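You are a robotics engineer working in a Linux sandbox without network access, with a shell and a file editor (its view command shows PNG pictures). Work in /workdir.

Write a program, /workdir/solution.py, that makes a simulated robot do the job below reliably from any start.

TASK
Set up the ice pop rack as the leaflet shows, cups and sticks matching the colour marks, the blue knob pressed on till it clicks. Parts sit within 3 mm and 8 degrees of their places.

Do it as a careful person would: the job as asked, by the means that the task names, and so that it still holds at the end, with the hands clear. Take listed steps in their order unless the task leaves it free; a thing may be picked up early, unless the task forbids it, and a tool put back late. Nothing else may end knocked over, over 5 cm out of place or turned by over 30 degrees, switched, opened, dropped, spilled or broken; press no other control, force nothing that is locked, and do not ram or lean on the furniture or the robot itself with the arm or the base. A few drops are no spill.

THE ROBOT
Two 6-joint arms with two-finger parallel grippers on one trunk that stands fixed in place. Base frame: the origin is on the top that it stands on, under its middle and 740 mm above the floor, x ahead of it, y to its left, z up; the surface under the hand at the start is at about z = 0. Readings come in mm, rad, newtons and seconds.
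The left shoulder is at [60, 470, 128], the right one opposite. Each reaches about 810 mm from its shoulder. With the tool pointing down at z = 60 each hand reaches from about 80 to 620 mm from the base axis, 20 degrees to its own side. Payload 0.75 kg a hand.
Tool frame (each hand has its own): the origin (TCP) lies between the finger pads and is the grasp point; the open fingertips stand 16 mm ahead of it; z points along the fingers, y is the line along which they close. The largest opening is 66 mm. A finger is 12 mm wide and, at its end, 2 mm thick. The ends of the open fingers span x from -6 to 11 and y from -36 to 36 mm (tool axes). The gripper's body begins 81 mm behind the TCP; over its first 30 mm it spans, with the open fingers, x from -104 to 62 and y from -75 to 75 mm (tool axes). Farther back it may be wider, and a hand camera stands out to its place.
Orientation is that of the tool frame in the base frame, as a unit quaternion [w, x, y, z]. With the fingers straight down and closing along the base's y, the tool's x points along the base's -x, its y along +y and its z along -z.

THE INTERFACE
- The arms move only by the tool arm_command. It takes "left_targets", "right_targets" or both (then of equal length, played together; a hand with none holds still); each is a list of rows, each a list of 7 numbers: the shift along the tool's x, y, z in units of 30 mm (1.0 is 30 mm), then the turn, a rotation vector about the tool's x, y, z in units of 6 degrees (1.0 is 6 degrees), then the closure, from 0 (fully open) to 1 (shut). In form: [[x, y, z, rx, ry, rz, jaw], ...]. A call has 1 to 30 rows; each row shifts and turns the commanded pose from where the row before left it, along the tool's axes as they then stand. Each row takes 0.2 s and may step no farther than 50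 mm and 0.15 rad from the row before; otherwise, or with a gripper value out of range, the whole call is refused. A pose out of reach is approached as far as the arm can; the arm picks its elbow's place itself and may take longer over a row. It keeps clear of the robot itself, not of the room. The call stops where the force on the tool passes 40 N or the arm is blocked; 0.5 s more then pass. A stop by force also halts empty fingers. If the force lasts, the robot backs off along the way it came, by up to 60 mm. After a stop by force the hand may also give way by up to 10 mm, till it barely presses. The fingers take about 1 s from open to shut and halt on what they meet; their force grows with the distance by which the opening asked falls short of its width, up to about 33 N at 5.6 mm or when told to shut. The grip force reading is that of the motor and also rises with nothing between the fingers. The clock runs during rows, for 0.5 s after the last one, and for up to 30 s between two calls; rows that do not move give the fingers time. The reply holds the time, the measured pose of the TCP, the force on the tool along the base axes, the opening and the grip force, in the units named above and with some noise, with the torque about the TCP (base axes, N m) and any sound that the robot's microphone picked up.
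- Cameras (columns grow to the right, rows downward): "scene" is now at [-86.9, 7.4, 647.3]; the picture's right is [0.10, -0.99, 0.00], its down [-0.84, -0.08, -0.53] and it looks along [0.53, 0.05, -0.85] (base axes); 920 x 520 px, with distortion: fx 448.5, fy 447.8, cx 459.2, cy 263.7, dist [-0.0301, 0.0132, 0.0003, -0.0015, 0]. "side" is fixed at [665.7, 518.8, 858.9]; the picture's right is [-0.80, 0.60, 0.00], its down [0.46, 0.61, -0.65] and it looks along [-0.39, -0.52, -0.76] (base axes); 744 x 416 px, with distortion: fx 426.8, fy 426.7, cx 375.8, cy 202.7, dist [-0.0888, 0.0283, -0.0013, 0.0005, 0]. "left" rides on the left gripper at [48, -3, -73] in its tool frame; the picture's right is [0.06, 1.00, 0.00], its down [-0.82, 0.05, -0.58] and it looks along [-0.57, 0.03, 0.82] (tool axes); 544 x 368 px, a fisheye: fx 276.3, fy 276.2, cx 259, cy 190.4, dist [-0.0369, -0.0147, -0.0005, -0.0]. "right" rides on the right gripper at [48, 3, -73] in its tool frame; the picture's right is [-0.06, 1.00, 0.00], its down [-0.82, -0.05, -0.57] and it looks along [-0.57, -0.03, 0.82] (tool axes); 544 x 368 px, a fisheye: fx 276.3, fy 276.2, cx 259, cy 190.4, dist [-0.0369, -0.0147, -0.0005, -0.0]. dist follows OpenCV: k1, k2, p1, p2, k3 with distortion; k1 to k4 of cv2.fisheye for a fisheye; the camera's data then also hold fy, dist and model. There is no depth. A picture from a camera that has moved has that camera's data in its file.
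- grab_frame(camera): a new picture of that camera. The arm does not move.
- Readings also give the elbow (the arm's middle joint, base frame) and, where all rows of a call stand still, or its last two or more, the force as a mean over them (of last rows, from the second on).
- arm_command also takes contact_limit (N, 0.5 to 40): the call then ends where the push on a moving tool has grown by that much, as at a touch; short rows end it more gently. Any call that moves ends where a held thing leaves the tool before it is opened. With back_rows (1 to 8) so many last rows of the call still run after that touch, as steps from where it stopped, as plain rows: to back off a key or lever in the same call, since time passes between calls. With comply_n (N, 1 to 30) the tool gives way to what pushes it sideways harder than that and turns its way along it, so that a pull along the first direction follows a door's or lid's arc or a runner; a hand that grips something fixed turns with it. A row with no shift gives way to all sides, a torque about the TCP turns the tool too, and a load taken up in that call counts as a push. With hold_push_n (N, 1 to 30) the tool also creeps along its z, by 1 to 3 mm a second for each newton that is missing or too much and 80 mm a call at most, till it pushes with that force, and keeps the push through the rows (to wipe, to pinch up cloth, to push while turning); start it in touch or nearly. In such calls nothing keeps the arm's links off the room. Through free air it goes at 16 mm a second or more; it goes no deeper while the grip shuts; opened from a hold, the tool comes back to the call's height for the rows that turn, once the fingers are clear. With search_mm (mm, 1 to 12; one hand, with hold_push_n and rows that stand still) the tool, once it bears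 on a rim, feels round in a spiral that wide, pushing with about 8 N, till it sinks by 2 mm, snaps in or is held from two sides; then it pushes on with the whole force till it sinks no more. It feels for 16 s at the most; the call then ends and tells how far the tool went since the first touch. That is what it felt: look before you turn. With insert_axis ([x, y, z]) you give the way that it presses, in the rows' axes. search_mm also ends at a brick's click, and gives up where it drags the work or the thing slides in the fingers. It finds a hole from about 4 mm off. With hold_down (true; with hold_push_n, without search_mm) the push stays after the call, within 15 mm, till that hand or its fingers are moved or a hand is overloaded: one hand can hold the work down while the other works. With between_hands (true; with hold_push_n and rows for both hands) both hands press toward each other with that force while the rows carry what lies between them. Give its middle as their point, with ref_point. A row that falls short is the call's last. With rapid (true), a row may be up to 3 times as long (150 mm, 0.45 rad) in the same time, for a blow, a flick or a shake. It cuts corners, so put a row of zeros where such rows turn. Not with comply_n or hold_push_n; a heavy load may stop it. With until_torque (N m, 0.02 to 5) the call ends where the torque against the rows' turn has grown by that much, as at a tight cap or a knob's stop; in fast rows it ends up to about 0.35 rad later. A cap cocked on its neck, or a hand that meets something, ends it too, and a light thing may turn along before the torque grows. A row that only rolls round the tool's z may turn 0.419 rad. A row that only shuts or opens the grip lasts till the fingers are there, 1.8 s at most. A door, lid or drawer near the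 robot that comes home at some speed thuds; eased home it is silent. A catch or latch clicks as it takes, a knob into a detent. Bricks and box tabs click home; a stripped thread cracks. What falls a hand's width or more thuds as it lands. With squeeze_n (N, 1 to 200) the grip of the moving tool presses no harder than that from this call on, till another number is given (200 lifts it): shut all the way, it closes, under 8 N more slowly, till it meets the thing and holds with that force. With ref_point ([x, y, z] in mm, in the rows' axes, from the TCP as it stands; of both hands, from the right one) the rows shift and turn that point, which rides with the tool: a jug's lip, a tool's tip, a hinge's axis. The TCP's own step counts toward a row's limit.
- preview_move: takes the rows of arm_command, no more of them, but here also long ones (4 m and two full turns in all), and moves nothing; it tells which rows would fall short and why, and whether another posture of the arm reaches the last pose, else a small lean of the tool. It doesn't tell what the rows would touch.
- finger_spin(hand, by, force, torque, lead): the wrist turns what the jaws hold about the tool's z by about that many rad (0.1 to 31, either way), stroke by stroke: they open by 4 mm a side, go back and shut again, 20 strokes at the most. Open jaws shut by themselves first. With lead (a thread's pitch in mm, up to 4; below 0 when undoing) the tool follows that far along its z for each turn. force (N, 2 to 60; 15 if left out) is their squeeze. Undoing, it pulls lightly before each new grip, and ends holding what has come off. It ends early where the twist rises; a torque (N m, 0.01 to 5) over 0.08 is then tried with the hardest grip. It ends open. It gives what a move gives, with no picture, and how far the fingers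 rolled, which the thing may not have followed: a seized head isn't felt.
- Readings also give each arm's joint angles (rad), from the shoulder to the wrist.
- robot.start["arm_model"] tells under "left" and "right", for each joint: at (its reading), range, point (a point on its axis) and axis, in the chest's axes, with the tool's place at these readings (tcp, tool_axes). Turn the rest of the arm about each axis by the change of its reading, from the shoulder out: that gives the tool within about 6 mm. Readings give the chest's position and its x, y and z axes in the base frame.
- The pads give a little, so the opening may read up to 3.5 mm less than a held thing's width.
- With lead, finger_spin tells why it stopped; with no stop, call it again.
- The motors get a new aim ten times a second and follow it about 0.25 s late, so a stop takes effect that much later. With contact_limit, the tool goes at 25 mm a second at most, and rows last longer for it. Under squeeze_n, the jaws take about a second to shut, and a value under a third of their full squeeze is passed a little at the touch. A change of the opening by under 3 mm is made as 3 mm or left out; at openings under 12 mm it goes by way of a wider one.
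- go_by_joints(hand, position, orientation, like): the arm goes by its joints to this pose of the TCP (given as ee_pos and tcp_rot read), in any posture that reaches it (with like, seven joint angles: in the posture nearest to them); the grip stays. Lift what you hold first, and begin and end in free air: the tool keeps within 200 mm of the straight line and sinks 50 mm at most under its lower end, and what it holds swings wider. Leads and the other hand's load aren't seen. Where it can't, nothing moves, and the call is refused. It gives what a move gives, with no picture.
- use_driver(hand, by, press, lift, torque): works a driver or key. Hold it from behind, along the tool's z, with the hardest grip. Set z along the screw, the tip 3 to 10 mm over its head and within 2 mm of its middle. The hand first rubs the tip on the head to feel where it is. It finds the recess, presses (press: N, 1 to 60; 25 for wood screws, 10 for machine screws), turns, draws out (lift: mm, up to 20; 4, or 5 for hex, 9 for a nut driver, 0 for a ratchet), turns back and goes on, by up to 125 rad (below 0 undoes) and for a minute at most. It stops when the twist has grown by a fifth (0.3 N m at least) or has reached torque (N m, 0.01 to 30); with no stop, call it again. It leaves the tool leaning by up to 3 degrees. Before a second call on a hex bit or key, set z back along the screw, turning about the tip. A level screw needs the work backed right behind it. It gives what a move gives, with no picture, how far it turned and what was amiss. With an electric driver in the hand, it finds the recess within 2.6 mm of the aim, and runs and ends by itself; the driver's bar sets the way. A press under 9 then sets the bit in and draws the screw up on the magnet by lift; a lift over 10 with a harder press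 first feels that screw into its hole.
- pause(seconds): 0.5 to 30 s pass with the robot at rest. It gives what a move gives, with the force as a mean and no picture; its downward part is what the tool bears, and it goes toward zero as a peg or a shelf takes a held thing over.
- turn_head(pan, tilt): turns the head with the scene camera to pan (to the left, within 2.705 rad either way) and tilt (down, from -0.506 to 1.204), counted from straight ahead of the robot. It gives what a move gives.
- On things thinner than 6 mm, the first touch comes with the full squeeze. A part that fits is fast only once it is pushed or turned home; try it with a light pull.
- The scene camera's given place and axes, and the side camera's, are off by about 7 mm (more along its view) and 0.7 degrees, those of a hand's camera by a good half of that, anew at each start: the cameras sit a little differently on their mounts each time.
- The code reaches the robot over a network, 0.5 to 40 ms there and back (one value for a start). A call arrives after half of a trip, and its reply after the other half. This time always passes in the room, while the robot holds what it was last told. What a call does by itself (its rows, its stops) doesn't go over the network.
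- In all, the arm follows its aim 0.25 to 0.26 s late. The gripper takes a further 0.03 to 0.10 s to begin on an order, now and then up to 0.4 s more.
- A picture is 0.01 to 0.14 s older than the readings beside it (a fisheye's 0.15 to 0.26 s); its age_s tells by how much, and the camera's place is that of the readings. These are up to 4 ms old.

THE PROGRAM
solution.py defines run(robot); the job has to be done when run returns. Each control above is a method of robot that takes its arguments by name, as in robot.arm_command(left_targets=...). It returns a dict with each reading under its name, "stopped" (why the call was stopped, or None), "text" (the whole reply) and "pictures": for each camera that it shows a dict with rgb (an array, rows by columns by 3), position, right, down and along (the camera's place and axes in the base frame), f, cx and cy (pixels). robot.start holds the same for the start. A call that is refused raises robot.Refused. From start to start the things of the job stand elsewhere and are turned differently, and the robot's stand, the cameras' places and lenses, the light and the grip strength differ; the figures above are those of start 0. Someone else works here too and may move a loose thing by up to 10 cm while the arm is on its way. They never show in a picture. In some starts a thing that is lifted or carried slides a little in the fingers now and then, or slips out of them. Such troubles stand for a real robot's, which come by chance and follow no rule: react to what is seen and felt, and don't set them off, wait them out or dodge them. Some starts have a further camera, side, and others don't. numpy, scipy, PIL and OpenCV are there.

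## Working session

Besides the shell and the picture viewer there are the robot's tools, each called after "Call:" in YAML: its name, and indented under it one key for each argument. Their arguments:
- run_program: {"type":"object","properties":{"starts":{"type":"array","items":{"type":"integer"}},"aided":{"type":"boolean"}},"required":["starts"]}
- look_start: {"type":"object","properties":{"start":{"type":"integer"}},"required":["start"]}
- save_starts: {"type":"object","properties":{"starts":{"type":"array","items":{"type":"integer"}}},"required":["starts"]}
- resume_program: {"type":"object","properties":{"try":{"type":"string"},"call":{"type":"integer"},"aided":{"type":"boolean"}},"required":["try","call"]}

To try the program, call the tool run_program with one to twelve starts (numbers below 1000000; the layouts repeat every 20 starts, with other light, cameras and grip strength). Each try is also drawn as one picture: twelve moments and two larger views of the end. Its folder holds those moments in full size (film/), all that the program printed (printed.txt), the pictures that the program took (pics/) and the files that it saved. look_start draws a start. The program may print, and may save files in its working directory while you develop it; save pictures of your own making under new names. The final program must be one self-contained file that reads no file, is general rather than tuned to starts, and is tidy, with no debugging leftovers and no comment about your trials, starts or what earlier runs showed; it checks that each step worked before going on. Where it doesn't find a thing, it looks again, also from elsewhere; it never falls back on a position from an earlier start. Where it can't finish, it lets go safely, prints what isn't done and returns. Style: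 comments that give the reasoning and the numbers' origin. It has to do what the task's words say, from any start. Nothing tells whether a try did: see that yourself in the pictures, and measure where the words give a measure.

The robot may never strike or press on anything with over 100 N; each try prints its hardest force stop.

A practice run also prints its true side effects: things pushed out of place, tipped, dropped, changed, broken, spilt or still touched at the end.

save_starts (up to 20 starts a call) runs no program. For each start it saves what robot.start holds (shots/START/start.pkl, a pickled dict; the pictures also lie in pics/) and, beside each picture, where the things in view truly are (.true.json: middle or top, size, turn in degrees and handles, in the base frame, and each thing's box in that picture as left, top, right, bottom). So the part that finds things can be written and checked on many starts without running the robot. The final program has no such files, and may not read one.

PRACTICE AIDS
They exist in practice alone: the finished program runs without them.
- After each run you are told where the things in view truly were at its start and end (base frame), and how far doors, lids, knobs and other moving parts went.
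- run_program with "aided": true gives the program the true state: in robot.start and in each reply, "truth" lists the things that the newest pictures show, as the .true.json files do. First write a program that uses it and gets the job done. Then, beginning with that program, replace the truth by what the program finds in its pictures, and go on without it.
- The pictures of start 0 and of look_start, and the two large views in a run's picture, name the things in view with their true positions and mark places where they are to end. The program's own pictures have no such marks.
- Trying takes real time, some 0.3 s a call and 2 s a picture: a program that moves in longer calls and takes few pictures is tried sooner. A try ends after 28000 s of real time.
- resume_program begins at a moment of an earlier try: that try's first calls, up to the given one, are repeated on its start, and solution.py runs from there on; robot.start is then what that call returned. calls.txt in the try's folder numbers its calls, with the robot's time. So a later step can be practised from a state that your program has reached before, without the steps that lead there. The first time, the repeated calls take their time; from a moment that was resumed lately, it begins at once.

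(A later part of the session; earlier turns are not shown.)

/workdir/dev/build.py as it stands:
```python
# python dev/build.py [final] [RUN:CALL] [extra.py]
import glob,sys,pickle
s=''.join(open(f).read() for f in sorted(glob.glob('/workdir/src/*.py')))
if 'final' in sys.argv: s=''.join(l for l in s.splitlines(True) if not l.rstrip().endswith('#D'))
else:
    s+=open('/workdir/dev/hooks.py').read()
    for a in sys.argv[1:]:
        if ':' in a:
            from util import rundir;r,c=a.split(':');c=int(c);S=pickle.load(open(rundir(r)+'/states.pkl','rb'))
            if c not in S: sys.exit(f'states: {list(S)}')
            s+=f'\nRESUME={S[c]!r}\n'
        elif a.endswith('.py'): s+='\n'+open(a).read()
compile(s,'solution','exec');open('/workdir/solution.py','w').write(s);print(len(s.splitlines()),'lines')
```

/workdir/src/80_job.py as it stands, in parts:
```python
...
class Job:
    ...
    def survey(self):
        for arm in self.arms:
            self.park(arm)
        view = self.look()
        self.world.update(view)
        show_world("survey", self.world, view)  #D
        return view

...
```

```bash
cd /workdir; cat dev/x_twist.py; sed -n 375,395p runs/029_start156/calls.txt | cut -c1-220; grep -n "=====" runs/032_start156/notes.txt | tail -20
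```

```text
_fill = Job.fill_seats
def fill_seats(job):
    _fill(job)
    if hasattr(job, "twisted"): return
    job.twisted = True
    w = job.world
    for y, sign in ((-70, 1), (-32, -1), (32, 0.5), (108, -1)):
        thing = next(t for t in w.pops if t.kind is STICK and t.home and t.home.y == y)
        place = Place(w, thing, thing.T, w.guide)
        carry = best_carry(job.arms, place, place); arm = carry.arm
        job.travel(arm, joints_for(arm.hand, backed_off(carry.tool, STANDOFF)), 38)
        view = job.look(arm)
        T, share = w.refine(view, STICK, carry.end, thing.colour, [thing])
        tool = pose(T[:3, 3], carry.end[:3, :3]) @ carry.grasp.tool
        arm.glide(backed_off(tool, 20)); arm.close_in(tool)
        arm.set_jaws(0)
        arm.glide(T @ pose(R=rot_z(sign * 13 * DEG)) @ inv(T) @ arm.tool)
        note("twisted", y, miss(tool, arm.tool, PAD) * [1, 1, 1, 57, 57, 57], arm.opening)
        arm.set_jaws(40)
        arm.glide(backed_off(arm.tool, STANDOFF - 10), 8)
    job.survey()
Job.fill_seats = fill_seats
375 524.8 s grab_frame
376 526.0 s arm_command
377 527.1 s arm_command
378 528.2 s arm_command
379 529.4 s arm_command
380 530.5 s arm_command
381 531.6 s arm_command
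382 532.7 s arm_command
383 533.8 s arm_command
384 534.9 s arm_command
385 536.0 s arm_command
386 537.2 s arm_command
387 539.1 s arm_command
388 541.2 s arm_command
389 545.6 s arm_command
390 550.2 s arm_command
391 550.2 s grab_frame
392 552.3 s arm_command
393 552.3 s grab_frame
394 553.5 s arm_command
395 554.6 s arm_command
83:[77 140s] ===== the green cup [474.05 482.52  34.64] 32 [('left', 52, 0, 1.1)]
116:[106 180s] ===== the yellow cup [170.48 256.33  36.99] -32 [('left', 52, 10, 1.6)]
149:[139 228s] ===== the green cup [469.89 -75.8   37.  ] -70 [('right', 52, 10, 1.5)]
180:[166 268s] ===== the red cup [159.98 161.22  33.39] -108 [('right', 52, 30, 2.4)]
214:[201 318s] ===== the guide [259.2   49.73  19.69] 0 [('left', 56, 10, 0.2)]
243:[232 362s] ===== the knob [325.32 -32.12  12.04] 0 [('left', 26, 20, 0.3)]
280:[268 409s] ===== the red stick [ 548.25 -227.52   47.99] 108 [('right', 24, 20, 1.0), ('left', 24, 20, 0.6)]
343:[337 490s] ===== the red stick [383.3   16.85  81.69] 108 [('left', 24, 20, 0.6)]
376:[367 532s] ===== the yellow stick [ 545.93 -175.52   47.43] 70 [('right', 24, 20, 0.8), ('left', 24, 20, 1.0)]
423:[413 590s] ===== the yellow stick [382.18 -20.28  83.1 ] 70 [('left', 24, 20, 1.0)]
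455:[444 632s] ===== the green stick [ 234.89 -215.88   47.54] 32 [('right', 24, 30, 4.1)]
524:[514 725s] ===== the yellow stick [ 232.21 -269.32   47.98] -32 [('right', 24, 20, 0.9)]
561:[551 774s] ===== the green stick [ 550.13 -278.89   48.39] -70 [('right', 24, 20, 0.6)]
595:[581 817s] ===== the red stick [ 224.25 -328.28   48.44] -108 [('right', 24, 10, 0.2)]
660:[649 896s] ===== review the red stick -108 right 24 10 0.20
662:[651 902s] ===== review the green stick -70 right 24 20 0.60
664:[653 904s] ===== review the yellow stick -32 left 24 20 0.60
666:[656 912s] ===== review the green stick 32 left 24 10 0.20
668:[658 914s] ===== review the yellow stick 70 left 24 10 0.20
670:[660 916s] ===== review the red stick 108 left 24 10 0.20
```

```bash
cd /workdir; sed -n 325,365p src/80_job*.py; cat src/60_arm*.py | sed -n 1,400p
```

```text
                    return False
            aside = spots[np.argmax(covered @ belief)] - stray
            note("aside", aside)  #D
            deepest = shifted(nominal, (entry.enough - 2) * UP) @ inv(arm.grip)
            if room_for(arm, deepest, arm.width + 6, self.obstacles(arm)) < -1 or not arm.glide(hover(), 10):
                return False
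            for _ in range(3):
                arm.trim(hover(), apply(arm.grip, foot), entry.tolerance, 6)
                look_again()
                if astray() < 1.5:
                    break
            if arm.dip(height() - max(entry.height - 8, entry.end + 2)):
                note("dipped", apply(inv(seat) @ arm.tool @ arm.grip, foot) - foot, arm.reply[arm.hand + "_contact_force"])  #D
                for goal, stride in ((entry.end + 8, 12), (entry.end, 4)):
                    if height() > goal + 1 and not arm.feel(tool_for(goal), stride):
                        break
                    note("down", apply(inv(seat) @ arm.tool @ arm.grip, foot) - foot, arm.reply[arm.hand + "_contact_force"])  #D
            if height() > entry.enough:
                note("held back", apply(inv(seat) @ arm.tool @ arm.grip, foot) - foot, arm.reply[arm.hand + "_contact_force"])  #D
                look_again()   # it may be home all the same, if it has slid down in the fingers
            if height() < entry.enough:
                return True
            if height() > entry.height - 8:
                belief *= np.where((np.abs(spots - offset()[:2]) < 0.8 * np.array(entry.play)).all(1), 0.1, 1)
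                # About a third of what the arm strays on the way down comes again; the rest is chance.
                stray += np.clip(offset()[:2] - aside - stray, -3, 3) / 3
            arm.glide(shifted(arm.tool, (entry.height + 10 - height()) * UP), 10)
        return False

    def set_down(self, arm, T):
        """Put the held part on the table, after a look at the spot. Gives whether it got there."""
        world, view = self.world, self.look(arm)
        self.see_grip(arm, view)
        world.update(view, 260)
        if (clearance([(arm.load.kind.hull, T)], world.bodies([world.battens]), 5) < 5
                or room_for(arm, shifted(T, 3 * UP) @ inv(arm.grip), arm.width + 6, world.bodies()) < 0
                or not arm.glide(shifted(T, 8 * UP) @ inv(arm.grip))):
            return False
        arm.trim(shifted(T, 8 * UP) @ inv(arm.grip), PAD, (5, 5, 3, 0.025, 0.025, 0.1))
        arm.feel(shifted(T, -4 * UP) @ inv(arm.grip), 3, 4)
        note("set down", (arm.tool @ arm.grip)[2, 3] - T[2, 3])  #D
# ---------------------------------------------------------------- moving a soft arm

ROW_UNITS = np.repeat([30, 6 * DEG], 3)             # of arm_command
STIFFNESS = np.array([60, 200, 500, 40, 150, 10])   # of the joints in N m a radian: measured force over lag


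class Slipped(Exception):
    """The part has left the fingers."""


def jacobian(hand, q, point):
    """Shift of a point of the tool and turn of the tool, in the base axes, for a radian at each joint."""
    T = tool_at(hand, q)
    return np.column_stack([miss(T, tool_at(hand, q + d), point) / 1e-5 for d in 1e-5 * np.eye(6)])


def miss(T, goal, point):
    return np.r_[apply(goal, point) - apply(T, point), Rotation.from_matrix(goal[:3, :3] @ T[:3, :3].T).as_rotvec()]


class Lag:
    """How far each joint's aim has to lead the joint, which friction and the arm's weight hold back.

    The lead is weights . (1, load, way, way * |load|), with way = +-1 as the joint turns. Friction is never quite
    the same, so a Kalman filter learns the weights. It begins with typical differences of aim and reading, in mrad."""
    WEIGHTS = [(0, 0, 2, 0), (8, -22, 5, 12), (3, -8, 7, 0), (0, 0, 4, 0), (0, 0, 5, 0), (0, 0, 3.5, 0)]
    SPREADS = [(3, 1, 1, 1), (12, 25, 3, 4), (8, 20, 3, 3), (3, 20, 2, 3), (4, 30, 2, 5), (3, 1, 2, 1)]
    SCATTER = np.array([1.0, 1.5, 2.0, 3.0, 3.0, 3.0]) / 1000   # of where a joint comes to rest

    def __init__(self, hand):
        self.hand = hand
        self.weights = np.array(self.WEIGHTS) / 1000
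        self.spread = np.array([np.diag(np.square(s)) for s in np.array(self.SPREADS) / 1000])

    def terms(self, q, way):
        load = -jacobian(self.hand, q, (0, 0, -100))[2] / 500
        return np.c_[np.ones(6), load, way, way * np.abs(load)]

    def lead(self, q, way):
        return (self.weights * self.terms(q, way)).sum(1)

    def learn(self, q, way, lead):
        for j, terms in enumerate(self.terms(q, way)):
            if way[j]:
                self.spread[j] += np.diag([0.7, 0, 0.4, 0]) ** 2 * self.SCATTER[j] ** 2
                gain = self.spread[j] @ terms / (terms @ self.spread[j] @ terms + self.SCATTER[j] ** 2)
                self.weights[j] += gain * np.clip(lead[j] - self.weights[j] @ terms, -0.03, 0.03)
                self.spread[j] -= np.outer(gain, terms @ self.spread[j])


class Arm:
    """One arm. `angles` are as read, `q` and `tool` as they truly are, and `aim` is what the motors were told."""

    def __init__(self, robot, hand):
        self.robot, self.hand = robot, hand
        self.offsets, self.mount, self.lag = np.zeros(6), camera_mount(hand), Lag(hand)
        self.jaw = 0.0
        self.load = self.grip = None   # the thing in the fingers, and its pose in the tool's frame
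        self.width = 0.0               # the opening with which it was taken
        self.drift = np.zeros(3)       # how far off its place this hand's camera has lately seen the rack
        self.clicked = False
        self.read(robot.start)
        self.aim, self.adrift = self.angles, True

    def read(self, reply):
        self.reply = reply
        self.angles, self.opening = joints_read(self.hand, reply), reply[self.hand + "_width"]
        self.lift = reply[self.hand + "_contact_force"][2]
        # The knob snaps as it locks, and pops if it is pulled off again.
        heard = str(reply.get("heard"))
        self.clicked = (self.clicked or "snap" in heard or "click" in heard) and "pop" not in heard

    @property
    def q(self):
        return self.angles + self.offsets

    @property
    def tool(self):
        return tool_at(self.hand, self.q)

    def bodies(self, q=None, opening=None):
        q = self.q if q is None else q
        own = arm_bodies(self.hand, q, self.opening if opening is None else opening)
        return own + ([(self.load.kind.hull, own[0][1] @ self.grip)] if self.load else [])

    def send(self, aims, **options):
        """Give the motors these aims, a row for each, or more where one would be too long.
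        Gives whether the rows ran to their end."""
        chain = [self.aim]
        for aim in aims:
            far, turn = gap(tool_at(self.hand, chain[-1]), tool_at(self.hand, aim))
            chain += list(np.linspace(chain[-1], aim, 2 + int(max(far / 45, turn / 0.135)))[1:])
        poses = [tool_at(self.hand, aim) for aim in chain]
        rows = [[*(as_nudge(inv(a) @ b) / ROW_UNITS).tolist(), self.jaw] for a, b in zip(poses, poses[1:])]
        for first in range(0, len(rows), 30):
            self.read(self.robot.arm_command(**{self.hand + "_targets": rows[first:first + 30]}, **options))
            stopped = self.reply["stopped"] or "out of reach" in self.reply["text"]
            self.aim = chain[min(first + 30, len(rows))]
            if stopped:
                note("stop", stopped)  #D
                self.aim, self.adrift = self.angles, True
            if self.load and self.opening < self.width - 6:
                raise Slipped
            if stopped:
                return False
        return True

    def anchor(self):
        """Rows are steps from the last aim, which a stop leaves unsure; this gives the arm an outright one."""
        if self.adrift:
            T = tool_at(self.hand, self.aim)
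            turn = np.roll(Rotation.from_matrix(T[:3, :3]).as_quat(), 1)
            with contextlib.suppress(self.robot.Refused):
                self.read(self.robot.go_by_joints(hand=self.hand, position=T[:3, 3].tolist(), orientation=turn.tolist(),
                                                  like=list(self.reply[self.hand + "_joint angles"])))
                self.adrift = False

    def aim_for(self, q, way, held):
        """The aim that takes each joint to q going that way. One with no way keeps its aim, and friction holds it."""
        return np.where(way != 0, q - self.offsets + self.lag.lead(q, way), held)

    def follow(self, path):
        """Take the joints through a list of true angles."""
        self.anchor()
        path = np.vstack([self.q, path])
        ways = np.sign(np.diff(path, axis=0)) * (np.abs(path - path[0]).max(0) > Lag.SCATTER / 3)
        aims = [self.aim]
        for q, way in zip(path, [ways[0], *ways]):
            aims.append(self.aim_for(q, way, aims[-1]))
        done = self.send(aims[1:] + aims[-1:])
        if done:
            self.lag.learn(self.q, ways[-1], self.aim - self.angles)
        return done

    def glide(self, T, stride=15.0):
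        """Move the tool straight to T, by `stride` mm a row, unless a joint would meet its end or whip round."""
        far, turn = gap(self.tool, T)
        shares = np.linspace(0, 1, 2 + int(max(far / stride, turn / 0.06)))[1:]
        path = [joints_for(self.hand, between(self.tool, T, s)) for s in shares]
        smooth = min(map(leeway, path)) > -0.04 and np.abs(np.diff([self.q, *path], axis=0)).max() < 0.35
        return smooth and self.follow(path)

    def feel(self, T, stride, push=7.0):
        """Move the tool straight to T, `stride` mm a call, or till it is held back. Gives whether it got there."""
        start, far = self.tool, gap(self.tool, T)[0]
        way = unit(T[:3, 3] - start[:3, 3])

        def track(s):
            return joints_for(self.hand, shifted(between(start, T, min(s / far, 1)), max(s - far, 0) * way))

        return self.grope(track, way, far, stride, push)

    def dip(self, by):
        """Like feel, but by the shoulder alone, and with the first 9 mm in one go. Friction keeps the other joints
        where they are, so the tool strays by half a mm, not by three; and its arc is nearly upright, since the work
        lies about as high as the shoulder."""
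        start = self.q
        return self.grope(lambda s: swung(self.hand, start, -s), -UP, by, 4, 7, along=5)

    def grope(self, track, way, far, stride, push, along=0.0):
        """Follow track(mm) -> angles till the tool has gone `far` along `way`, bears `push` N more, trails or strays.
        The robot's own stop at a touch is of no use here: each joint that turns round changes the force read by
        up to 25 N. Only its upward part stays steady on the way down, at 4 to 10 N."""
        self.anchor()
        start, q, got, calm = self.tool[:3, 3], self.q, 0.0, 10.0
        # A joint that is to stay is aimed at the middle of its friction's band, where it is safest from jolts.
        held = self.angles + self.lag.lead(q, np.zeros(6))
        while got < far - 0.5:
            along += np.clip(far - got, 1, stride)
            goal = track(along)
            ways = np.sign(goal - q) * (np.abs(goal - q) > Lag.SCATTER / 5)
            if not self.send([self.aim_for(q + share * (goal - q), ways, held) for share in (0.3, 0.7, 1)]):
                return False
            q, held = np.where(ways != 0, goal, q), self.aim
            got, calm = (self.tool[:3, 3] - start) @ way, min(calm, max(self.lift, 4))
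            note("feel", along, got, far, self.tool[:3, 3] - start, self.reply[self.hand + "_contact_force"])  #D
            if along > got + 9 or self.lift > calm + push or norm(self.tool[:3, 3] - start - got * way) > 15:
                break
        return got >= far - 0.5

    def trim(self, T, point, tolerance, tries=4):
        """Bring a point of the tool and the tool's turn to T, within tolerances along and about the base axes.
        Each joint that moves adds its own scatter, so only those move that are worth it."""
        for _ in range(tries):
            error = miss(self.tool, T, point) / tolerance
            if np.abs(error).max() < 1:
                return True
            J = jacobian(self.hand, self.q, point) / np.array(tolerance)[:, None]
            options = []
            for used in itertools.product((0, 1), repeat=6):
                step = np.linalg.lstsq(J * used, error, rcond=None)[0] * used
                options.append((norm(J @ step - error) ** 2 + norm(J * used * Lag.SCATTER) ** 2 / 2, step))
            step = min(options, key=lambda o: o[0])[1]
            if not step.any() or leeway(self.q + step) < -0.04 or not self.follow([self.q + step]):
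                break
        return np.abs(miss(self.tool, T, point) / tolerance).max() < 1

    def close_in(self, T):
        """Bring the open fingers from about 20 mm back to a grasp at T. Gives whether they got there."""
        self.trim(backed_off(T, 20), PAD, (1.5, 1.5, 4, 0.03, 0.03, 0.03))
        if gap(self.tool, backed_off(T, 20))[0] < 8:
            self.feel(T, 7)
        note("at grasp", miss(self.tool, T, PAD) * [1, 1, 1, 57, 57, 57])  #D
        return norm(miss(self.tool, T, PAD)[:3]) < 5 and self.trim(T, PAD, (2.5, 2.5, 1.5, 0.05, 0.05, 0.05))

    def bend(self, q):
        """How far the aims have to lead for the fingertips to push down by a newton. Each joint is a spring of its own,
        so an aim that is merely lower would push outward nearly as hard as down."""
        return -jacobian(self.hand, q, PAD)[2] / 1000 / STIFFNESS

    def wipe(self, by, force):
        """Move the fingertips sideways while they push down."""
        path = [joints_for(self.hand, shifted(self.tool, s * by)) for s in np.linspace(0, 1, 2 + int(norm(by) / 6))]
        ways = np.sign(np.gradient(path, axis=0))
        self.send([self.aim_for(q, way, self.aim) + force * self.bend(q) for q, way in zip(path, ways)])

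    def press(self, limit):
        """Push straight down till something clicks or the force read passes `limit`, and ease off again."""
        aim, bend = self.aim, self.bend(self.q)
        for force in range(8, 70, 4):
            if self.clicked or self.lift > limit:
                break
            if not self.send([aim + force * bend]):
                return
            note("press", force, self.tool[:3, 3], self.reply[self.hand + "_contact_force"], self.reply[self.hand + "_torque"], (self.aim - self.angles) * 1000)  #D
        self.send([aim])

    def set_jaws(self, opening):
        self.jaw = float(1 - min(opening, WIDEST) / WIDEST)
        self.send([self.aim])
```

```bash
cd /workdir; cat src/50_world*.py
```

```text
# ---------------------------------------------------------------- what stands where

class Unfinished(Exception):
    """The job cannot be carried on."""


class Thing:
    def __init__(self, kind, colour, T=None):
        self.kind, self.colour = kind, colour
        self.T = T            # None while it is not known, or in a hand
        self.held = False
        self.home = None      # its seat, once it has been seen to sit there

    def __str__(self):
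        return f"the {self.colour} {self.kind.name}" if self.colour in POP_COLOURS else f"the {self.kind.name}"

    @property
    def middle(self):
        return apply(self.T, self.kind.hull.middle)

    @property
    def body(self):
        return self.kind.hull, self.T


# A guess is `likely` if it is a socket's pose, or one in which the thing was last seen.
Guess = collections.namedtuple("Guess", "kind T rarity likely")


def is_near(view, kind, T, pixel):
    return norm(view.pixels(T[:3, 3]) - pixel) < (kind.hull.radius + 12) * view.scale(T[:3, 3])


class World:
    def __init__(self):
        self.rack, self.leaflet = Thing(RACK, "pale"), Thing(LEAFLET, "pale")
        self.guide, self.battens, self.knob = Thing(GUIDE, "pale"), Thing(BATTENS, "wood"), Thing(KNOB, "blue")
        self.rests = [Thing(kind, "wood") for kind in 2 * (CUP_REST, STICK_REST)]
        self.pops = [Thing(kind, colour) for kind in (CUP, STICK) for colour in 2 * POP_COLOURS]
        self.loose = self.rests + [self.guide] + self.pops + [self.knob]
        self.marks = []       # the colour of the mark at each of SLOTS
        self.setbacks = []    # poses of the tool at which the present step has failed
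        self.table = None     # the table's edges, as rows of outward normal and offset

    def known(self, but=()):
        return [t for t in [self.rack, self.leaflet, self.battens] + self.loose if t.T is not None and t not in but]

    def bodies(self, but=()):
        return [t.body for t in self.known(but)]

    def inside_table(self, points):
        """How far within the table's edges points lie."""
        return -(np.asarray(points)[..., :2] @ self.table[:, :2].T + self.table[:, 2]).max(-1)

    def is_indoors(self, tool):
        """Whether a hand is well over the table from fingertips to wrist; walls stand at two of its edges."""
        return (self.inside_table(apply(tool, [(0, 0, -80), (0, 0, -HAND)])) > (110, 45)).all()

    def bad_luck(self, tool):
        """A cost that makes the next try come from another side, where glare or a bad angle spoilt the last."""
        gaps = [gap(tool, T) for T in self.setbacks]
        count = sum(np.exp(-(far / 40) ** 2 - (turn / (20 * DEG)) ** 2) for far, turn in gaps)
        return 1.25 * count * (count + 1)

    def sockets(self, kind, but=()):
        """The holders and poses in which a part of this kind could be standing, and none is known to."""
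        found = [(holder, holder.T @ pose((0, y, z))) for holder in self.known(but) if tilt(holder.T) < 10 * DEG
                 for part, y, z in SOCKETS.get(holder.kind, ()) if part is kind]
        return [(holder, T) for holder, T in found
                if not any(t.kind is kind and norm(t.T[:3, 3] - T[:3, 3]) < 15 for t in self.known(but))]

    def is_covered(self, thing, T):
        """Whether a part has come to lie where this one is to go."""
        strays = [t.body for t in self.known([thing]) if t.kind in (CUP, STICK, KNOB) and not t.home]
        return clearance([(thing.kind.hull, T)], strays, 2) < 2

    def settled(self, thing):
        """Where a thing has to be, given what bears it. A picture may put it some mm into that, which is more
        than the fingers have to spare."""
        for _, T in self.sockets(thing.kind, [thing]):
            if norm(T[:3, 3] - thing.T[:3, 3]) < 12 and tilt(thing.T) < 7 * DEG:
                return thing.kind.nearest(T, thing.T)
        bodies = [(thing.kind.hull, shifted(thing.T, lift * UP)) for lift in range(9)]
        bodies = [body for body in bodies if lowest([body]) > -0.5] or bodies[-1:]
        return next((body for body in bodies if clearance([body], self.bodies([thing]), 0) > -0.5), bodies[0])[1]

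    # ---- the fixed things, from a picture of the whole table

    def find_table(self, view):
        mask = cv2.morphologyEx(view.table.astype(np.uint8), cv2.MORPH_OPEN, np.ones((9, 9), np.uint8))
        _, labels, stats, _ = cv2.connectedComponentsWithStats(mask)
        v, u = np.nonzero((labels > 0) & (stats[labels, 4] > 1500) & (np.indices(mask.shape) % 4 == 0).all(0))
        self.table = ConvexHull(view.on_level(np.c_[u, v], 0)[:, :2]).equations

    def find_rack(self, view):
        """Look for a row of six colour marks, two of each colour, with grey between and around them."""
        pop = cv2.GaussianBlur(sum(view.paint(c) for c in POP_COLOURS), (0, 0), 1.5)
        marks = np.array([(-34.7, y, -7) for y in SLOTS])
        around = np.array([(-34.7, 0, -7), (-34.7, 135, -7), (-34.7, -135, -7), *(marks + (0, 0, -22))])
        places = np.array(list(itertools.product(range(120, 620, 5), range(-380, 380, 5), [DECK]))).reshape(100, -1, 3)
        tries = []
        for yaw in np.arange(-40, 41, 2.5) * DEG:
            on, off = ([sample(pop, view.pixels(places + p)) for p in ps @ rot_z(yaw).T] for ps in (marks, around))
            score = np.sum(on, 0) - np.sum(off, 0)
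            tries.append((score.max(), pose(places.reshape(-1, 3)[score.argmax()], rot_z(yaw))))
        for _, T in sorted(tries, key=lambda t: -t[0])[:5]:
            found = fit(lambda d: [sight(view, RACK.shape, varied(T, d, (0, 0, 0)), view.covers)],
                        [10, 10, 8, 0.012, 0.012, 0.04], (6, 4, 3))
            T = varied(T, found.x, (0, 0, 0))
            shares = np.array([sample(view.paint(c), view.pixels(apply(T, marks))[None])[0] for c in POP_COLOURS])
            colours = [POP_COLOURS[i] for i in shares.argmax(0)]
            if found.shares[0] > 0.5 and shares.max(0).min() > 0.3 and sorted(colours) == sorted(2 * POP_COLOURS):
                self.marks = colours
                self.rack.T = pose(view.on_level(view.pixels(T[:3, 3]), DECK)[0], rot_z(heading(T[:, 0])))
                return True
        return False

    def find_leaflet(self, view):
        """The leaflet is the big pale board behind the rack."""
        hidden = grown(view.silhouette(view.covers + [self.rack.body]), 2)
        pale = cv2.GaussianBlur(view.paint("pale"), (0, 0), 2)
        value = np.pad(((2 * pale - 1) * ~hidden).astype(np.float32)[1:-1, 1:-1], 1)
        face = np.array([(148 * h, y, 257 * h) for h in np.linspace(0.03, 0.97, 9) for y in np.linspace(-200, 200, 13)])
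        places = np.array(list(itertools.product(range(60, 460, 10), range(-300, 300, 10), [-DECK])))
        places = apply(self.rack.T, places)[:, None]
        tries = []
        for yaw in np.arange(-30, 31, 5) * DEG:
            score = sample(value, view.pixels(places + face @ rot_z(yaw).T)).sum(1)
            tries.append((score.max(), pose(places[score.argmax(), 0], rot_z(yaw))))
        fits = [(fit(lambda d: [sight(view, LEAFLET.shape, varied(T, d, (0, 0, 0)), view.covers, "pale")],
                     [20, 20, 2, 0.005, 0.01, 0.1], (16, 8, 4)), T) for _, T in sorted(tries, key=lambda t: -t[0])[:3]]
        found, T = max(fits, key=lambda f: f[0].shares[0])
        if found.shares[0] > 0.35:
            self.leaflet.T = varied(T, found.x, (0, 0, 0))
        return self.leaflet.T is not None

    # ---- the loose things, from any picture

    def free_pixels(self, view, colour, but=()):
        """Where a colour would be news: over the table, off the robot, and off the known things that have it.
        The floor's tiles are red too."""
        alike = [t.body for t in self.known(but) if t.colour == colour and t.kind is not BATTENS]
        alike += [(MARK.hull, self.rack.T @ pose((0, y, 0))) for y, c in zip(SLOTS, self.marks) if c == colour]
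        taken = view.silhouette(alike)
        if self.guide.home and colour in POP_COLOURS:
            # The guide hides the cups and marks under it, and a stick may stand in front of them.
            hiding = ~grown(view.silhouette([self.guide.body]) == 0, 3)
            taken[hiding] = view.silhouette([b for b in alike if b[1][2, 3] > self.guide.T[2, 3]])[hiding]
        over_table = cv2.resize((self.inside_table(view.ground) > 25).astype(np.uint8), (view.width, view.height))
        return (over_table > 0) & ~(grown(taken, 2) | view.robot)

    def covers(self, view, but=()):
        return view.covers + [(t.kind.shape if t.kind is GUIDE else t.kind.hull, t.T) for t in self.known(but)]

    def refine(self, view, kind, T, colour, but=(), loosely=False):
        """Fit a guessed pose to the edges. Unless `loosely`, the thing is held to that level and tilt."""
        if tilt(T) < 7 * DEG and not loosely:
            T = pose(T[:3, 3], rot_z(heading(T[:, 0])))
        middle, eye = apply(T, kind.hull.middle), view.T[:3, 3]
        sightline = unit(middle - eye)
        covers = [(s, C) for s, C in self.covers(view, but)
                  if norm(np.cross(apply(C, s.middle) - eye, sightline)) < s.radius + kind.hull.radius + 10]
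        # From as far as the head a thing's height can't be told from its distance.
        spread = [8, 8, 10, 0.25, 0.25, 0.25] if loosely else [8, 8, 2.5 if view.fisheye else 0.1, 0.01, 0.01, 0.2]
        reach = int(np.clip(6 * view.scale(middle), 4, 12))

        def sights(d):
            return [sight(view, kind.shape, varied(T, d, kind.hull.middle), covers, colour)]

        found = fit(sights, spread, (reach, (reach + 3) // 2, 3))
        if view.fisheye and leans(T) and found.shares[0] < 0.7:
            # How far a part leans is no more than a guess, till it is seen from close by.
            found = max(found, search_and_fit(sights, [5, 5, 3, 0.12, 0.12, 0.12], 3000), key=lambda f: f.shares[0])
        return varied(T, found.x, kind.hull.middle), found.shares[0]

    def guesses(self, view, kind, pixel):
        """The ways in which a thing of this kind could be standing or lying so as to show at that pixel."""
        for holder, seat in self.sockets(kind):
            # From the head, a rest's place is too unsure to tell a jammed stick from one that stands in it.
            jams = JAMMED if kind is STICK and (view.fisheye or holder.home) else []
            for T, rarity in [(seat, 0)] + [(seat @ jam, 3) for jam in jams]:
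                if is_near(view, kind, T, pixel):
                    yield Guess(kind, T, rarity, True)
        tops = [t for t in self.known() if tilt(t.T) < 10 * DEG and t.kind is not LEAFLET and len(kind.lies) > 1]
        grounds = [(0.0, None)] + [(t.T[2, 3], t) for t in tops] + [(14.0, None)] * (kind is GUIDE)
        for (R, rarity), (level, ground) in itertools.product(kind.lies, grounds):
            height = apply(kind.resting(R, (0, 0), level), kind.hull.middle)[2]
            point = view.on_level(pixel, height)[0]
            xy, ahead = point[:2], (point - view.T[:3, 3]) @ view.rays(pixel)[0]
            if ground and (np.abs(apply(inv(ground.T), point)[:2]) > ground.kind.hull.half[:2] + 10).any():
                continue
            if ahead > 70 and self.inside_table(xy) > 0:
                span = 2 * np.pi / kind.spins if abs(R[2, 2]) > 0.999 else 2 * np.pi
                for yaw in np.arange(0, span - 0.01, (7.5 if kind.hull.radius > 100 else 15) * DEG if span > 1 else 1):
                    yield Guess(kind, kind.resting(rot_z(yaw) @ R, xy, level), rarity + bool(ground), False)

    def explain(self, view, colour, kinds, free, pixel, hints):
        """The kind and pose that best explain the colour round a pixel, or None."""
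        guesses = [g for kind in kinds for g in self.guesses(view, kind, pixel)]
        guesses += [g for g in hints if g.kind in kinds and is_near(view, g.kind, g.T, pixel)]
        if not guesses:
            return None
        radius = max(g.kind.hull.radius * view.scale(g.T[:3, 3]) for g in guesses[::7])
        patch = Patch(view, colour, free, pixel, 1.5 * radius + 4, self.covers(view))
        slid = []
        for g in guesses:
            gain, T = patch.slide(g.kind.hull, g.T, 8 * view.scale(g.T[:3, 3]) if g.likely else 0.7 * radius)
            slid.append((gain, g._replace(T=T)))
        shortlist, taken = [], collections.Counter()
        for _, g in sorted(slid, key=lambda s: -s[0]):
            group = g.kind, g.likely, round(g.T[2, 3]), round(g.T[2, 2], 2)
            taken[group] += 1
            if taken[group] <= 3 and (g.likely or clearance([(g.kind.hull, g.T)], self.bodies(), 0) > -9):
                shortlist.append(g)

        def best(some, count):
            return sorted(some, key=lambda g: -patch.match(g.kind.hull, g.T).gain * (1 - 0.04 * g.rarity))[:count]

        # Sliding misleads where most of a part is sunk in a holder, so the likely guesses get a try as they are.
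        results = []
        for g in best(shortlist, 5) + best([g for g in guesses if g.likely], 2):
            T, share = self.refine(view, g.kind, g.T, colour, loosely=view.fisheye and g.rarity > 1 or leans(g.T))
            results.append((patch.match(g.kind.hull, T), share, g._replace(T=T)))
        most = max((m.shown * m.quality for m, _, _ in results), default=0) + 1
        results = [(m.gain / most + 0.7 * share - 0.04 * g.rarity, g) for m, share, g in results
                   if m.quality > min(0.6, 1.2 - share) and m.shown > np.clip(0.2 * m.whole, 25, 5000) and share > 0.25]
        return max(results, key=lambda r: r[0])[1] if results else None

    def search(self, view, colour, reach, hints):
        """Look for the missing things of one colour, no farther than `reach` from the camera."""
        tried = np.zeros((view.height, view.width), bool)
        for _ in range(16):
            missing = [t for t in self.loose if t.colour == colour and t.T is None and not t.held]
            if not missing:
                return
            free = self.free_pixels(view, colour)
            news = ((view.paint(colour) > 0.5) & free & ~tried).astype(np.uint8)
            count, labels, stats, centres = cv2.connectedComponentsWithStats(cv2.erode(news, np.ones((2, 2), np.uint8)))
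            spots = [i for i in range(1, count) if stats[i, 4] > 15 and self.may_hold_a_thing(view, centres[i], reach)]
            if not spots:
                return
            spot = max(spots, key=lambda i: stats[i, 4])
            found = self.explain(view, colour, {t.kind: t for t in missing}, free, centres[spot], hints)
            if found:
                next(t for t in missing if t.kind is found.kind).T = found.T
            else:
                tried |= grown(labels == spot, 2)

    def may_hold_a_thing(self, view, pixel, reach):
        """Whether a ray gets down to the parts' height over the table within reach, and before the leaflet."""
        eye, back = view.T[:3, 3], inv(self.leaflet.T)
        points = eye + np.arange(40, min(reach, 1500), 20)[:, None] * view.rays(pixel)
        points = points[(points[:, 2] > 0) & (points[:, 2] < 110) & (self.inside_table(points) > 0)]
        return len(points) > 0 and not LEAFLET.hull.hides(apply(back, eye), apply(back, points)).all()

    def recheck(self, view, thing):
        """Follow a known thing by up to a centimetre; forget it where the picture shows that it is gone."""
        hull, scale, pixel = thing.kind.hull, view.scale(thing.middle), view.pixels(thing.middle)
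        if not view.shows(pixel) or apply(inv(view.T), thing.middle)[2] < 20:
            return
        patch = Patch(view, thing.colour, self.free_pixels(view, thing.colour, [thing]), pixel,
                      (hull.radius + 14) * scale + 4, self.covers(view, [thing]))
        before = patch.match(hull, thing.T)
        if before.shown < max(25, 0.3 * before.whole):
            return
        if thing.home:
            if before.quality < 0.55:
                thing.T = thing.home = None
            return
        loosely = view.fisheye and 0.4 < thing.T[2, 2] < 0.995
        T, share = max((self.refine(view, thing.kind, T, thing.colour, [thing], loosely)
                        for T in (thing.T, patch.slide(hull, thing.T, 10 * scale)[1])), key=lambda f: f[1])
        # Edges that fit well make up for a colour that shade or glare has spoilt.
        after, least = patch.match(hull, T), np.clip(1 - share, 0.4, 0.55)
        if max(before.quality, after.quality) < least:
            thing.T = None
        elif after.quality > max(before.quality - 0.05, least) and (loosely or abs(T[2, 3] - thing.T[2, 3]) < 10):
            thing.T = T

    def update(self, view, reach=np.inf, hints=()):
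        """Bring the loose things within `reach` of the camera up to date. Whether parts are still in their seats
        is left to the head: from close by, a few mm of the arm's own error would look like a part out of place."""
        for colour in ("wood", "pale") + POP_COLOURS + ("blue",):
            before = {t: t.T for t in self.loose if t.colour == colour and t.T is not None}
            for thing in before:
                exempt = thing.home and (view.fisheye or thing is self.guide)
                if norm(thing.middle - view.T[:3, 3]) < reach and not exempt:
                    self.recheck(view, thing)
            self.search(view, colour, reach, hints)
            # Glare can blind a hand's camera to a thing, which is then in the way all the same.
            for thing, T in before.items():
                if view.fisheye and thing.T is None:
                    thing.T = T
        guide = self.guide.T
        if guide is not None and abs(guide[2, 3] - 22) < 6 and tilt(guide) < 5 * DEG:
            self.battens.T = pose((*guide[:2, 3], 14), rot_z(heading(guide[:, 0])))

    def seek(self, view, thing):
        """Find a thing afresh from close by. Someone may have moved it, and from afar it may have been mistaken."""
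        hint = Guess(thing.kind, thing.T, 0 if tilt(thing.T) < 7 * DEG else 1.5, True)
        thing.T = None
        self.update(view, 260, [hint])
```

```bash
cd /workdir/dev; cat > x_jump.py <<'EOF'
def EXPERIMENT(job):
    for arm in job.arms:
        arm.aim, arm.adrift = arm.angles, True
    job.survey()
EOF
python build.py 32/156:413 x_jump.py
```

```text
2322 lines
```

Call:
resume_program:
  try: "029_start156"
  call: 388

```text
start 156: the program ran to its end; ended at 956 s after 291 calls; force stops 0; side effects: none; picture: runs/033_start156/film.png
truly, at the start (base frame, mm): red ice pop cup middle [483.0, 229.0, 37.0], turned -80.0 degrees; red ice pop stick middle [227.0, -319.0, 48.0], turned -91.0 degrees; yellow ice pop cup middle [165.0, 257.0, 37.0], turned 28.0 degrees; yellow ice pop stick middle [540.0, -176.0, 48.0], turned -87.0 degrees; green ice pop cup middle [465.0, -77.0, 37.0], turned -169.0 degrees; green ice pop stick middle [229.0, -215.0, 48.0], turned -91.0 degrees; yellow ice pop cup middle [489.0, 330.0, 37.0], turned -2.0 degrees; yellow ice pop stick middle [228.0, -267.0, 48.0], turned -91.0 degrees; green ice pop cup middle [469.0, 481.0, 37.0], turned 113.0 degrees; green ice pop stick middle [546.0, -280.0, 48.0], turned -87.0 degrees; red ice pop cup middle [154.0, 161.0, 37.0], turned -116.0 degrees; red ice pop stick middle [543.0, -228.0, 48.0], turned -87.0 degrees; stick guide middle [255.0, 50.0, 18.0], turned -90.0 degrees; lock knob middle [320.0, -32.0, 13.0], turned 8.0 degrees; wooden rest middle [255.0, 50.0, 7.0], turned -90.0 degrees; cup rest middle [270.0, 355.0, 33.0], turned -90.0 degrees
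truly, at the end (base frame, mm): red ice pop cup middle [380.0, 158.0, 49.0], turned -90.0 degrees; red ice pop stick middle [381.0, -57.0, 80.0], turned -90.0 degrees; yellow ice pop cup middle [380.0, 19.0, 49.0], turned 90.0 degrees; yellow ice pop stick middle [381.0, 120.0, 80.0], turned -91.0 degrees; green ice pop cup middle [380.0, -20.0, 49.0], turned -90.0 degrees; green ice pop stick middle [380.0, 83.0, 80.0], turned -90.0 degrees; yellow ice pop cup middle [380.0, 120.0, 49.0], turned -90.0 degrees; yellow ice pop stick middle [381.0, 18.0, 80.0], turned -90.0 degrees; green ice pop cup middle [380.0, 82.0, 49.0], turned 89.0 degrees; green ice pop stick middle [381.0, -20.0, 80.0], turned -89.0 degrees; red ice pop cup middle [379.0, -58.0, 49.0], turned -90.0 degrees; red ice pop stick middle [380.0, 159.0, 80.0], turned -90.0 degrees; stick guide middle [381.0, 50.0, 90.0], turned -90.0 degrees; lock knob middle [380.0, 50.0, 108.0], turned -37.0 degrees; cup rest middle [270.0, 355.0, 33.0], turned -90.0 degrees; cup rest middle [385.0, 355.0, 33.0], turned -90.0 degrees
The rack is set up.
```

```bash
cd /workdir; grep -v "feel\|error\|holder\|grip\|down" runs/033_start156/notes.txt | head -70 | cut -c1-200
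```

```text
[3 546s] survey lost []
[3 546s] ===== the red stick [379.06 109.02 100.  ] 108 [('left', 24, 90, 1.6), ('left', 24, 50, 9.8)]
[6 561s] hover [379.52 108.45  97.86] tilt 90
[6 561s] seen off by [-0.17 -2.08  0.55 -0.09 -0.89  0.17]
[8 564s] near [379.54 108.75  96.53] tilt 90
[8 564s] seen off by [-0.01 -1.45 -0.31  0.16 -0.01 -0.  ]
[12 568s] at grasp [-0.77  0.14 -1.27  0.06 -0.05 -0.04]
[13 570s] width 22.80 [ 0.09  0.68 -1.38  0.23  0.11  0.11]
[24 588s] survey lost []
[24 588s] ===== the red stick [150.97 121.21   7.01] 108 [('left', 24, 50, 9.8)]
[26 595s] hover [150.48 120.55   6.1 ] tilt 90
[26 595s] seen off by [-0.59 -0.87  0.66 -0.05 -0.14  0.23]
[28 596s] near [150.27 121.17   5.67] tilt 90
[28 596s] seen off by [-0.08 -0.35 -0.62 -0.12  0.19  0.05]
[33 602s] at grasp [-0.08 -0.77 -0.05  0.12  0.19 -0.08]
[34 604s] width 22.80 [-0.08 -0.87 -0.15  0.12  0.19 -0.08]
[37 611s] aside [0. 0.]
[44 618s] dipped [ 0.57  0.27 48.21] [-0.4, 0.6, 3.9]
[54 629s] share 0.89
[54 629s] check the red stick [ 0.14 -0.59 -2.07] 1.83 1.13 0.29
[56 634s] survey lost []
[56 634s] ===== the yellow stick [385.45 -19.27  80.18] 70 [('left', 24, 20, 1.0)]
[58 640s] hover [385.4  -20.01  79.09] tilt 0
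[58 640s] seen off by [ 0.52 -0.34 -0.91  0.19 -0.1  -0.36]
[60 642s] near [385.38 -19.66  79.61] tilt 0
[60 642s] seen off by [ 0.13  0.34  0.52  0.03  0.21 -0.88]
[64 647s] at grasp [ 0.56  0.48  1.71 -0.05 -0.21  0.28]
[66 649s] width 23.00 [ 0.11  1.   -0.59 -0.05 -0.4   0.17]
[69 655s] aside [0. 0.]
[81 668s] dipped [ 0.01  0.02 46.66] [-8.2, 6.8, -2.5]
[91 679s] share 0.81
[91 679s] check the yellow stick [ 0.5  -0.13 -1.23] 0.90 0.99 0.42
[93 683s] survey lost []
[93 683s] ===== the green stick [ 234.95 -215.8    47.54] 32 [('right', 24, 30, 4.1)]
[95 689s] hover [ 233.55 -214.7    48.06] tilt 0
[95 689s] seen off by [ 0.41 -0.78  0.4   0.   -0.48 -0.03]
[97 691s] near [ 233.59 -214.82   47.88] tilt 0
[97 691s] seen off by [-0.12  0.06 -0.19  0.08 -0.12  0.94]
[100 694s] at grasp [ 1.2   0.01  0.02 -0.2   0.02 -0.21]
[101 696s] width 22.80 [ 1.62  0.32  0.74 -0.12 -0.01 -0.39]
[104 704s] aside [0. 0.]
[118 718s] dipped [ 0.74  0.96 46.52] [-10.5, -14.9, -4.3]
[129 730s] share 0.87
[129 730s] check the green stick [-1.2   1.34  0.29] 1.64 0.81 0.50
[131 736s] survey lost []
[131 736s] ===== the yellow stick [ 230.26 -271.02   47.98] -32 [('right', 24, 20, 0.9)]
[133 741s] hover [ 229.29 -270.32   47.95] tilt 0
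[133 741s] seen off by [ 0.   -0.03  0.07  0.1  -0.49  0.77]
[135 743s] near [ 229.45 -270.21   48.1 ] tilt 0
[135 743s] seen off by [-0.14 -0.16  0.15  0.08  0.03  0.02]
[139 748s] at grasp [ 0.62 -0.81 -0.26 -0.02 -0.11  0.04]
[140 749s] width 22.80 [ 1.23 -1.22 -0.06 -0.02 -0.08 -0.11]
[143 756s] aside [0. 0.]
[157 770s] held back [-2.05 -2.43 57.66] [-15.8, -20.0, 0.4]
[159 771s] aside [0.61 0.81]
[167 779s] held back [-0.4  -2.25 57.56] [-8.0, -13.1, 2.4]
[169 780s] aside [0.66 1.99]
[176 788s] dipped [ 1.2   0.17 46.3 ] [-14.5, -20.4, -8.9]
[187 800s] share 0.79
[187 800s] check the yellow stick [0.38 0.05 0.46] 0.51 -0.31 0.83
[189 805s] survey lost []
[189 805s] ===== the green stick [ 550.54 -278.95   48.39] -70 [('right', 24, 20, 0.6)]
[191 811s] hover [ 550.71 -279.58   48.98] tilt 0
[191 811s] seen off by [-0.81  1.12  0.12 -0.05 -0.19 -0.09]
[193 813s] near [ 550.19 -279.84   47.56] tilt 0
[193 813s] seen off by [ 0.42  0.1  -1.42  0.17 -0.16 -0.1 ]
[197 817s] at grasp [-0.63 -0.27 -0.51 -0.23  0.13 -0.01]
[198 818s] width 22.80 [-0.66 -0.76  0.18 -0.17  0.2   0.08]
[201 825s] aside [0. 0.]
[207 831s] dipped [-0.71  0.46 48.17] [-13.9, -16.3, -5.9]
```

View /workdir/runs/033_start156/film.png

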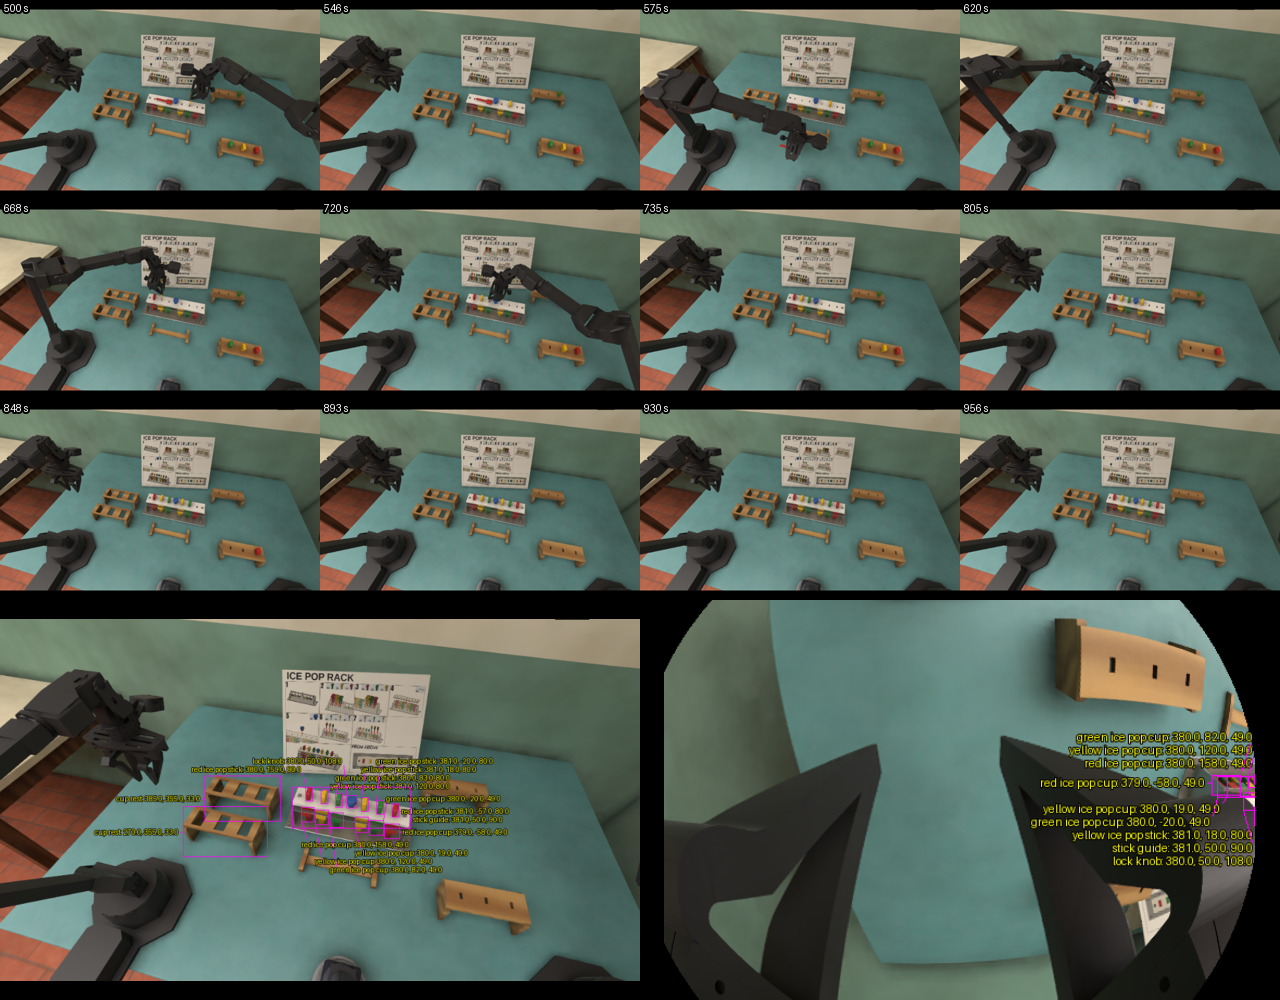

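```bash
cd /workdir/dev; cat > x_jump2.py <<'EOF'
def EXPERIMENT(job):
    for arm in job.arms:
        arm.aim, arm.adrift = arm.angles, True
EOF
python build.py 32/156:413 x_jump2.py
```

```text
2321 lines
```

Call:
resume_program:
  try: "029_start156"
  call: 388

```text
start 156: the program ran to its end; ended at 825 s after 220 calls; force stops 10, the hardest at 40 N; side effects: none; picture: runs/034_start156/film.png
truly, at the start (base frame, mm): red ice pop cup middle [483.0, 229.0, 37.0], turned -80.0 degrees; red ice pop stick middle [227.0, -319.0, 48.0], turned -91.0 degrees; yellow ice pop cup middle [165.0, 257.0, 37.0], turned 28.0 degrees; yellow ice pop stick middle [540.0, -176.0, 48.0], turned -87.0 degrees; green ice pop cup middle [465.0, -77.0, 37.0], turned -169.0 degrees; green ice pop stick middle [229.0, -215.0, 48.0], turned -91.0 degrees; yellow ice pop cup middle [489.0, 330.0, 37.0], turned -2.0 degrees; yellow ice pop stick middle [228.0, -267.0, 48.0], turned -91.0 degrees; green ice pop cup middle [469.0, 481.0, 37.0], turned 113.0 degrees; green ice pop stick middle [546.0, -280.0, 48.0], turned -87.0 degrees; red ice pop cup middle [154.0, 161.0, 37.0], turned -116.0 degrees; red ice pop stick middle [543.0, -228.0, 48.0], turned -87.0 degrees; stick guide middle [255.0, 50.0, 18.0], turned -90.0 degrees; lock knob middle [320.0, -32.0, 13.0], turned 8.0 degrees; wooden rest middle [255.0, 50.0, 7.0], turned -90.0 degrees; cup rest middle [270.0, 355.0, 33.0], turned -90.0 degrees
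truly, at the end (base frame, mm): red ice pop cup middle [380.0, 157.0, 49.0], turned -90.0 degrees; red ice pop stick middle [227.0, -319.0, 48.0], turned -91.0 degrees; yellow ice pop cup middle [380.0, 19.0, 49.0], turned 90.0 degrees; yellow ice pop stick middle [380.0, 159.0, 80.0], turned -84.0 degrees; green ice pop cup middle [380.0, -20.0, 49.0], turned -90.0 degrees; green ice pop stick middle [229.0, -215.0, 48.0], turned -91.0 degrees; yellow ice pop cup middle [379.0, 121.0, 49.0], turned -90.0 degrees; yellow ice pop stick middle [228.0, -267.0, 48.0], turned -91.0 degrees; green ice pop cup middle [380.0, 82.0, 49.0], turned 89.0 degrees; green ice pop stick middle [546.0, -280.0, 48.0], turned -87.0 degrees; red ice pop cup middle [379.0, -58.0, 49.0], turned -90.0 degrees; red ice pop stick middle [252.0, 558.0, 6.0], turned -158.0 degrees; stick guide middle [379.0, 50.0, 90.0], turned -90.0 degrees; lock knob middle [380.0, 50.0, 108.0], turned -37.0 degrees; cup rest middle [270.0, 355.0, 33.0], turned -90.0 degrees; cup rest middle [385.0, 355.0, 33.0], turned -90.0 degrees
Not finished: there is no place to put the red stick down.
Not in its place: the red stick.
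Not in its place: the yellow stick.
Not in its place: the green stick.
Not in its place: the red stick.
Not in its place: the yellow stick.
Not in its place: the green stick.
```

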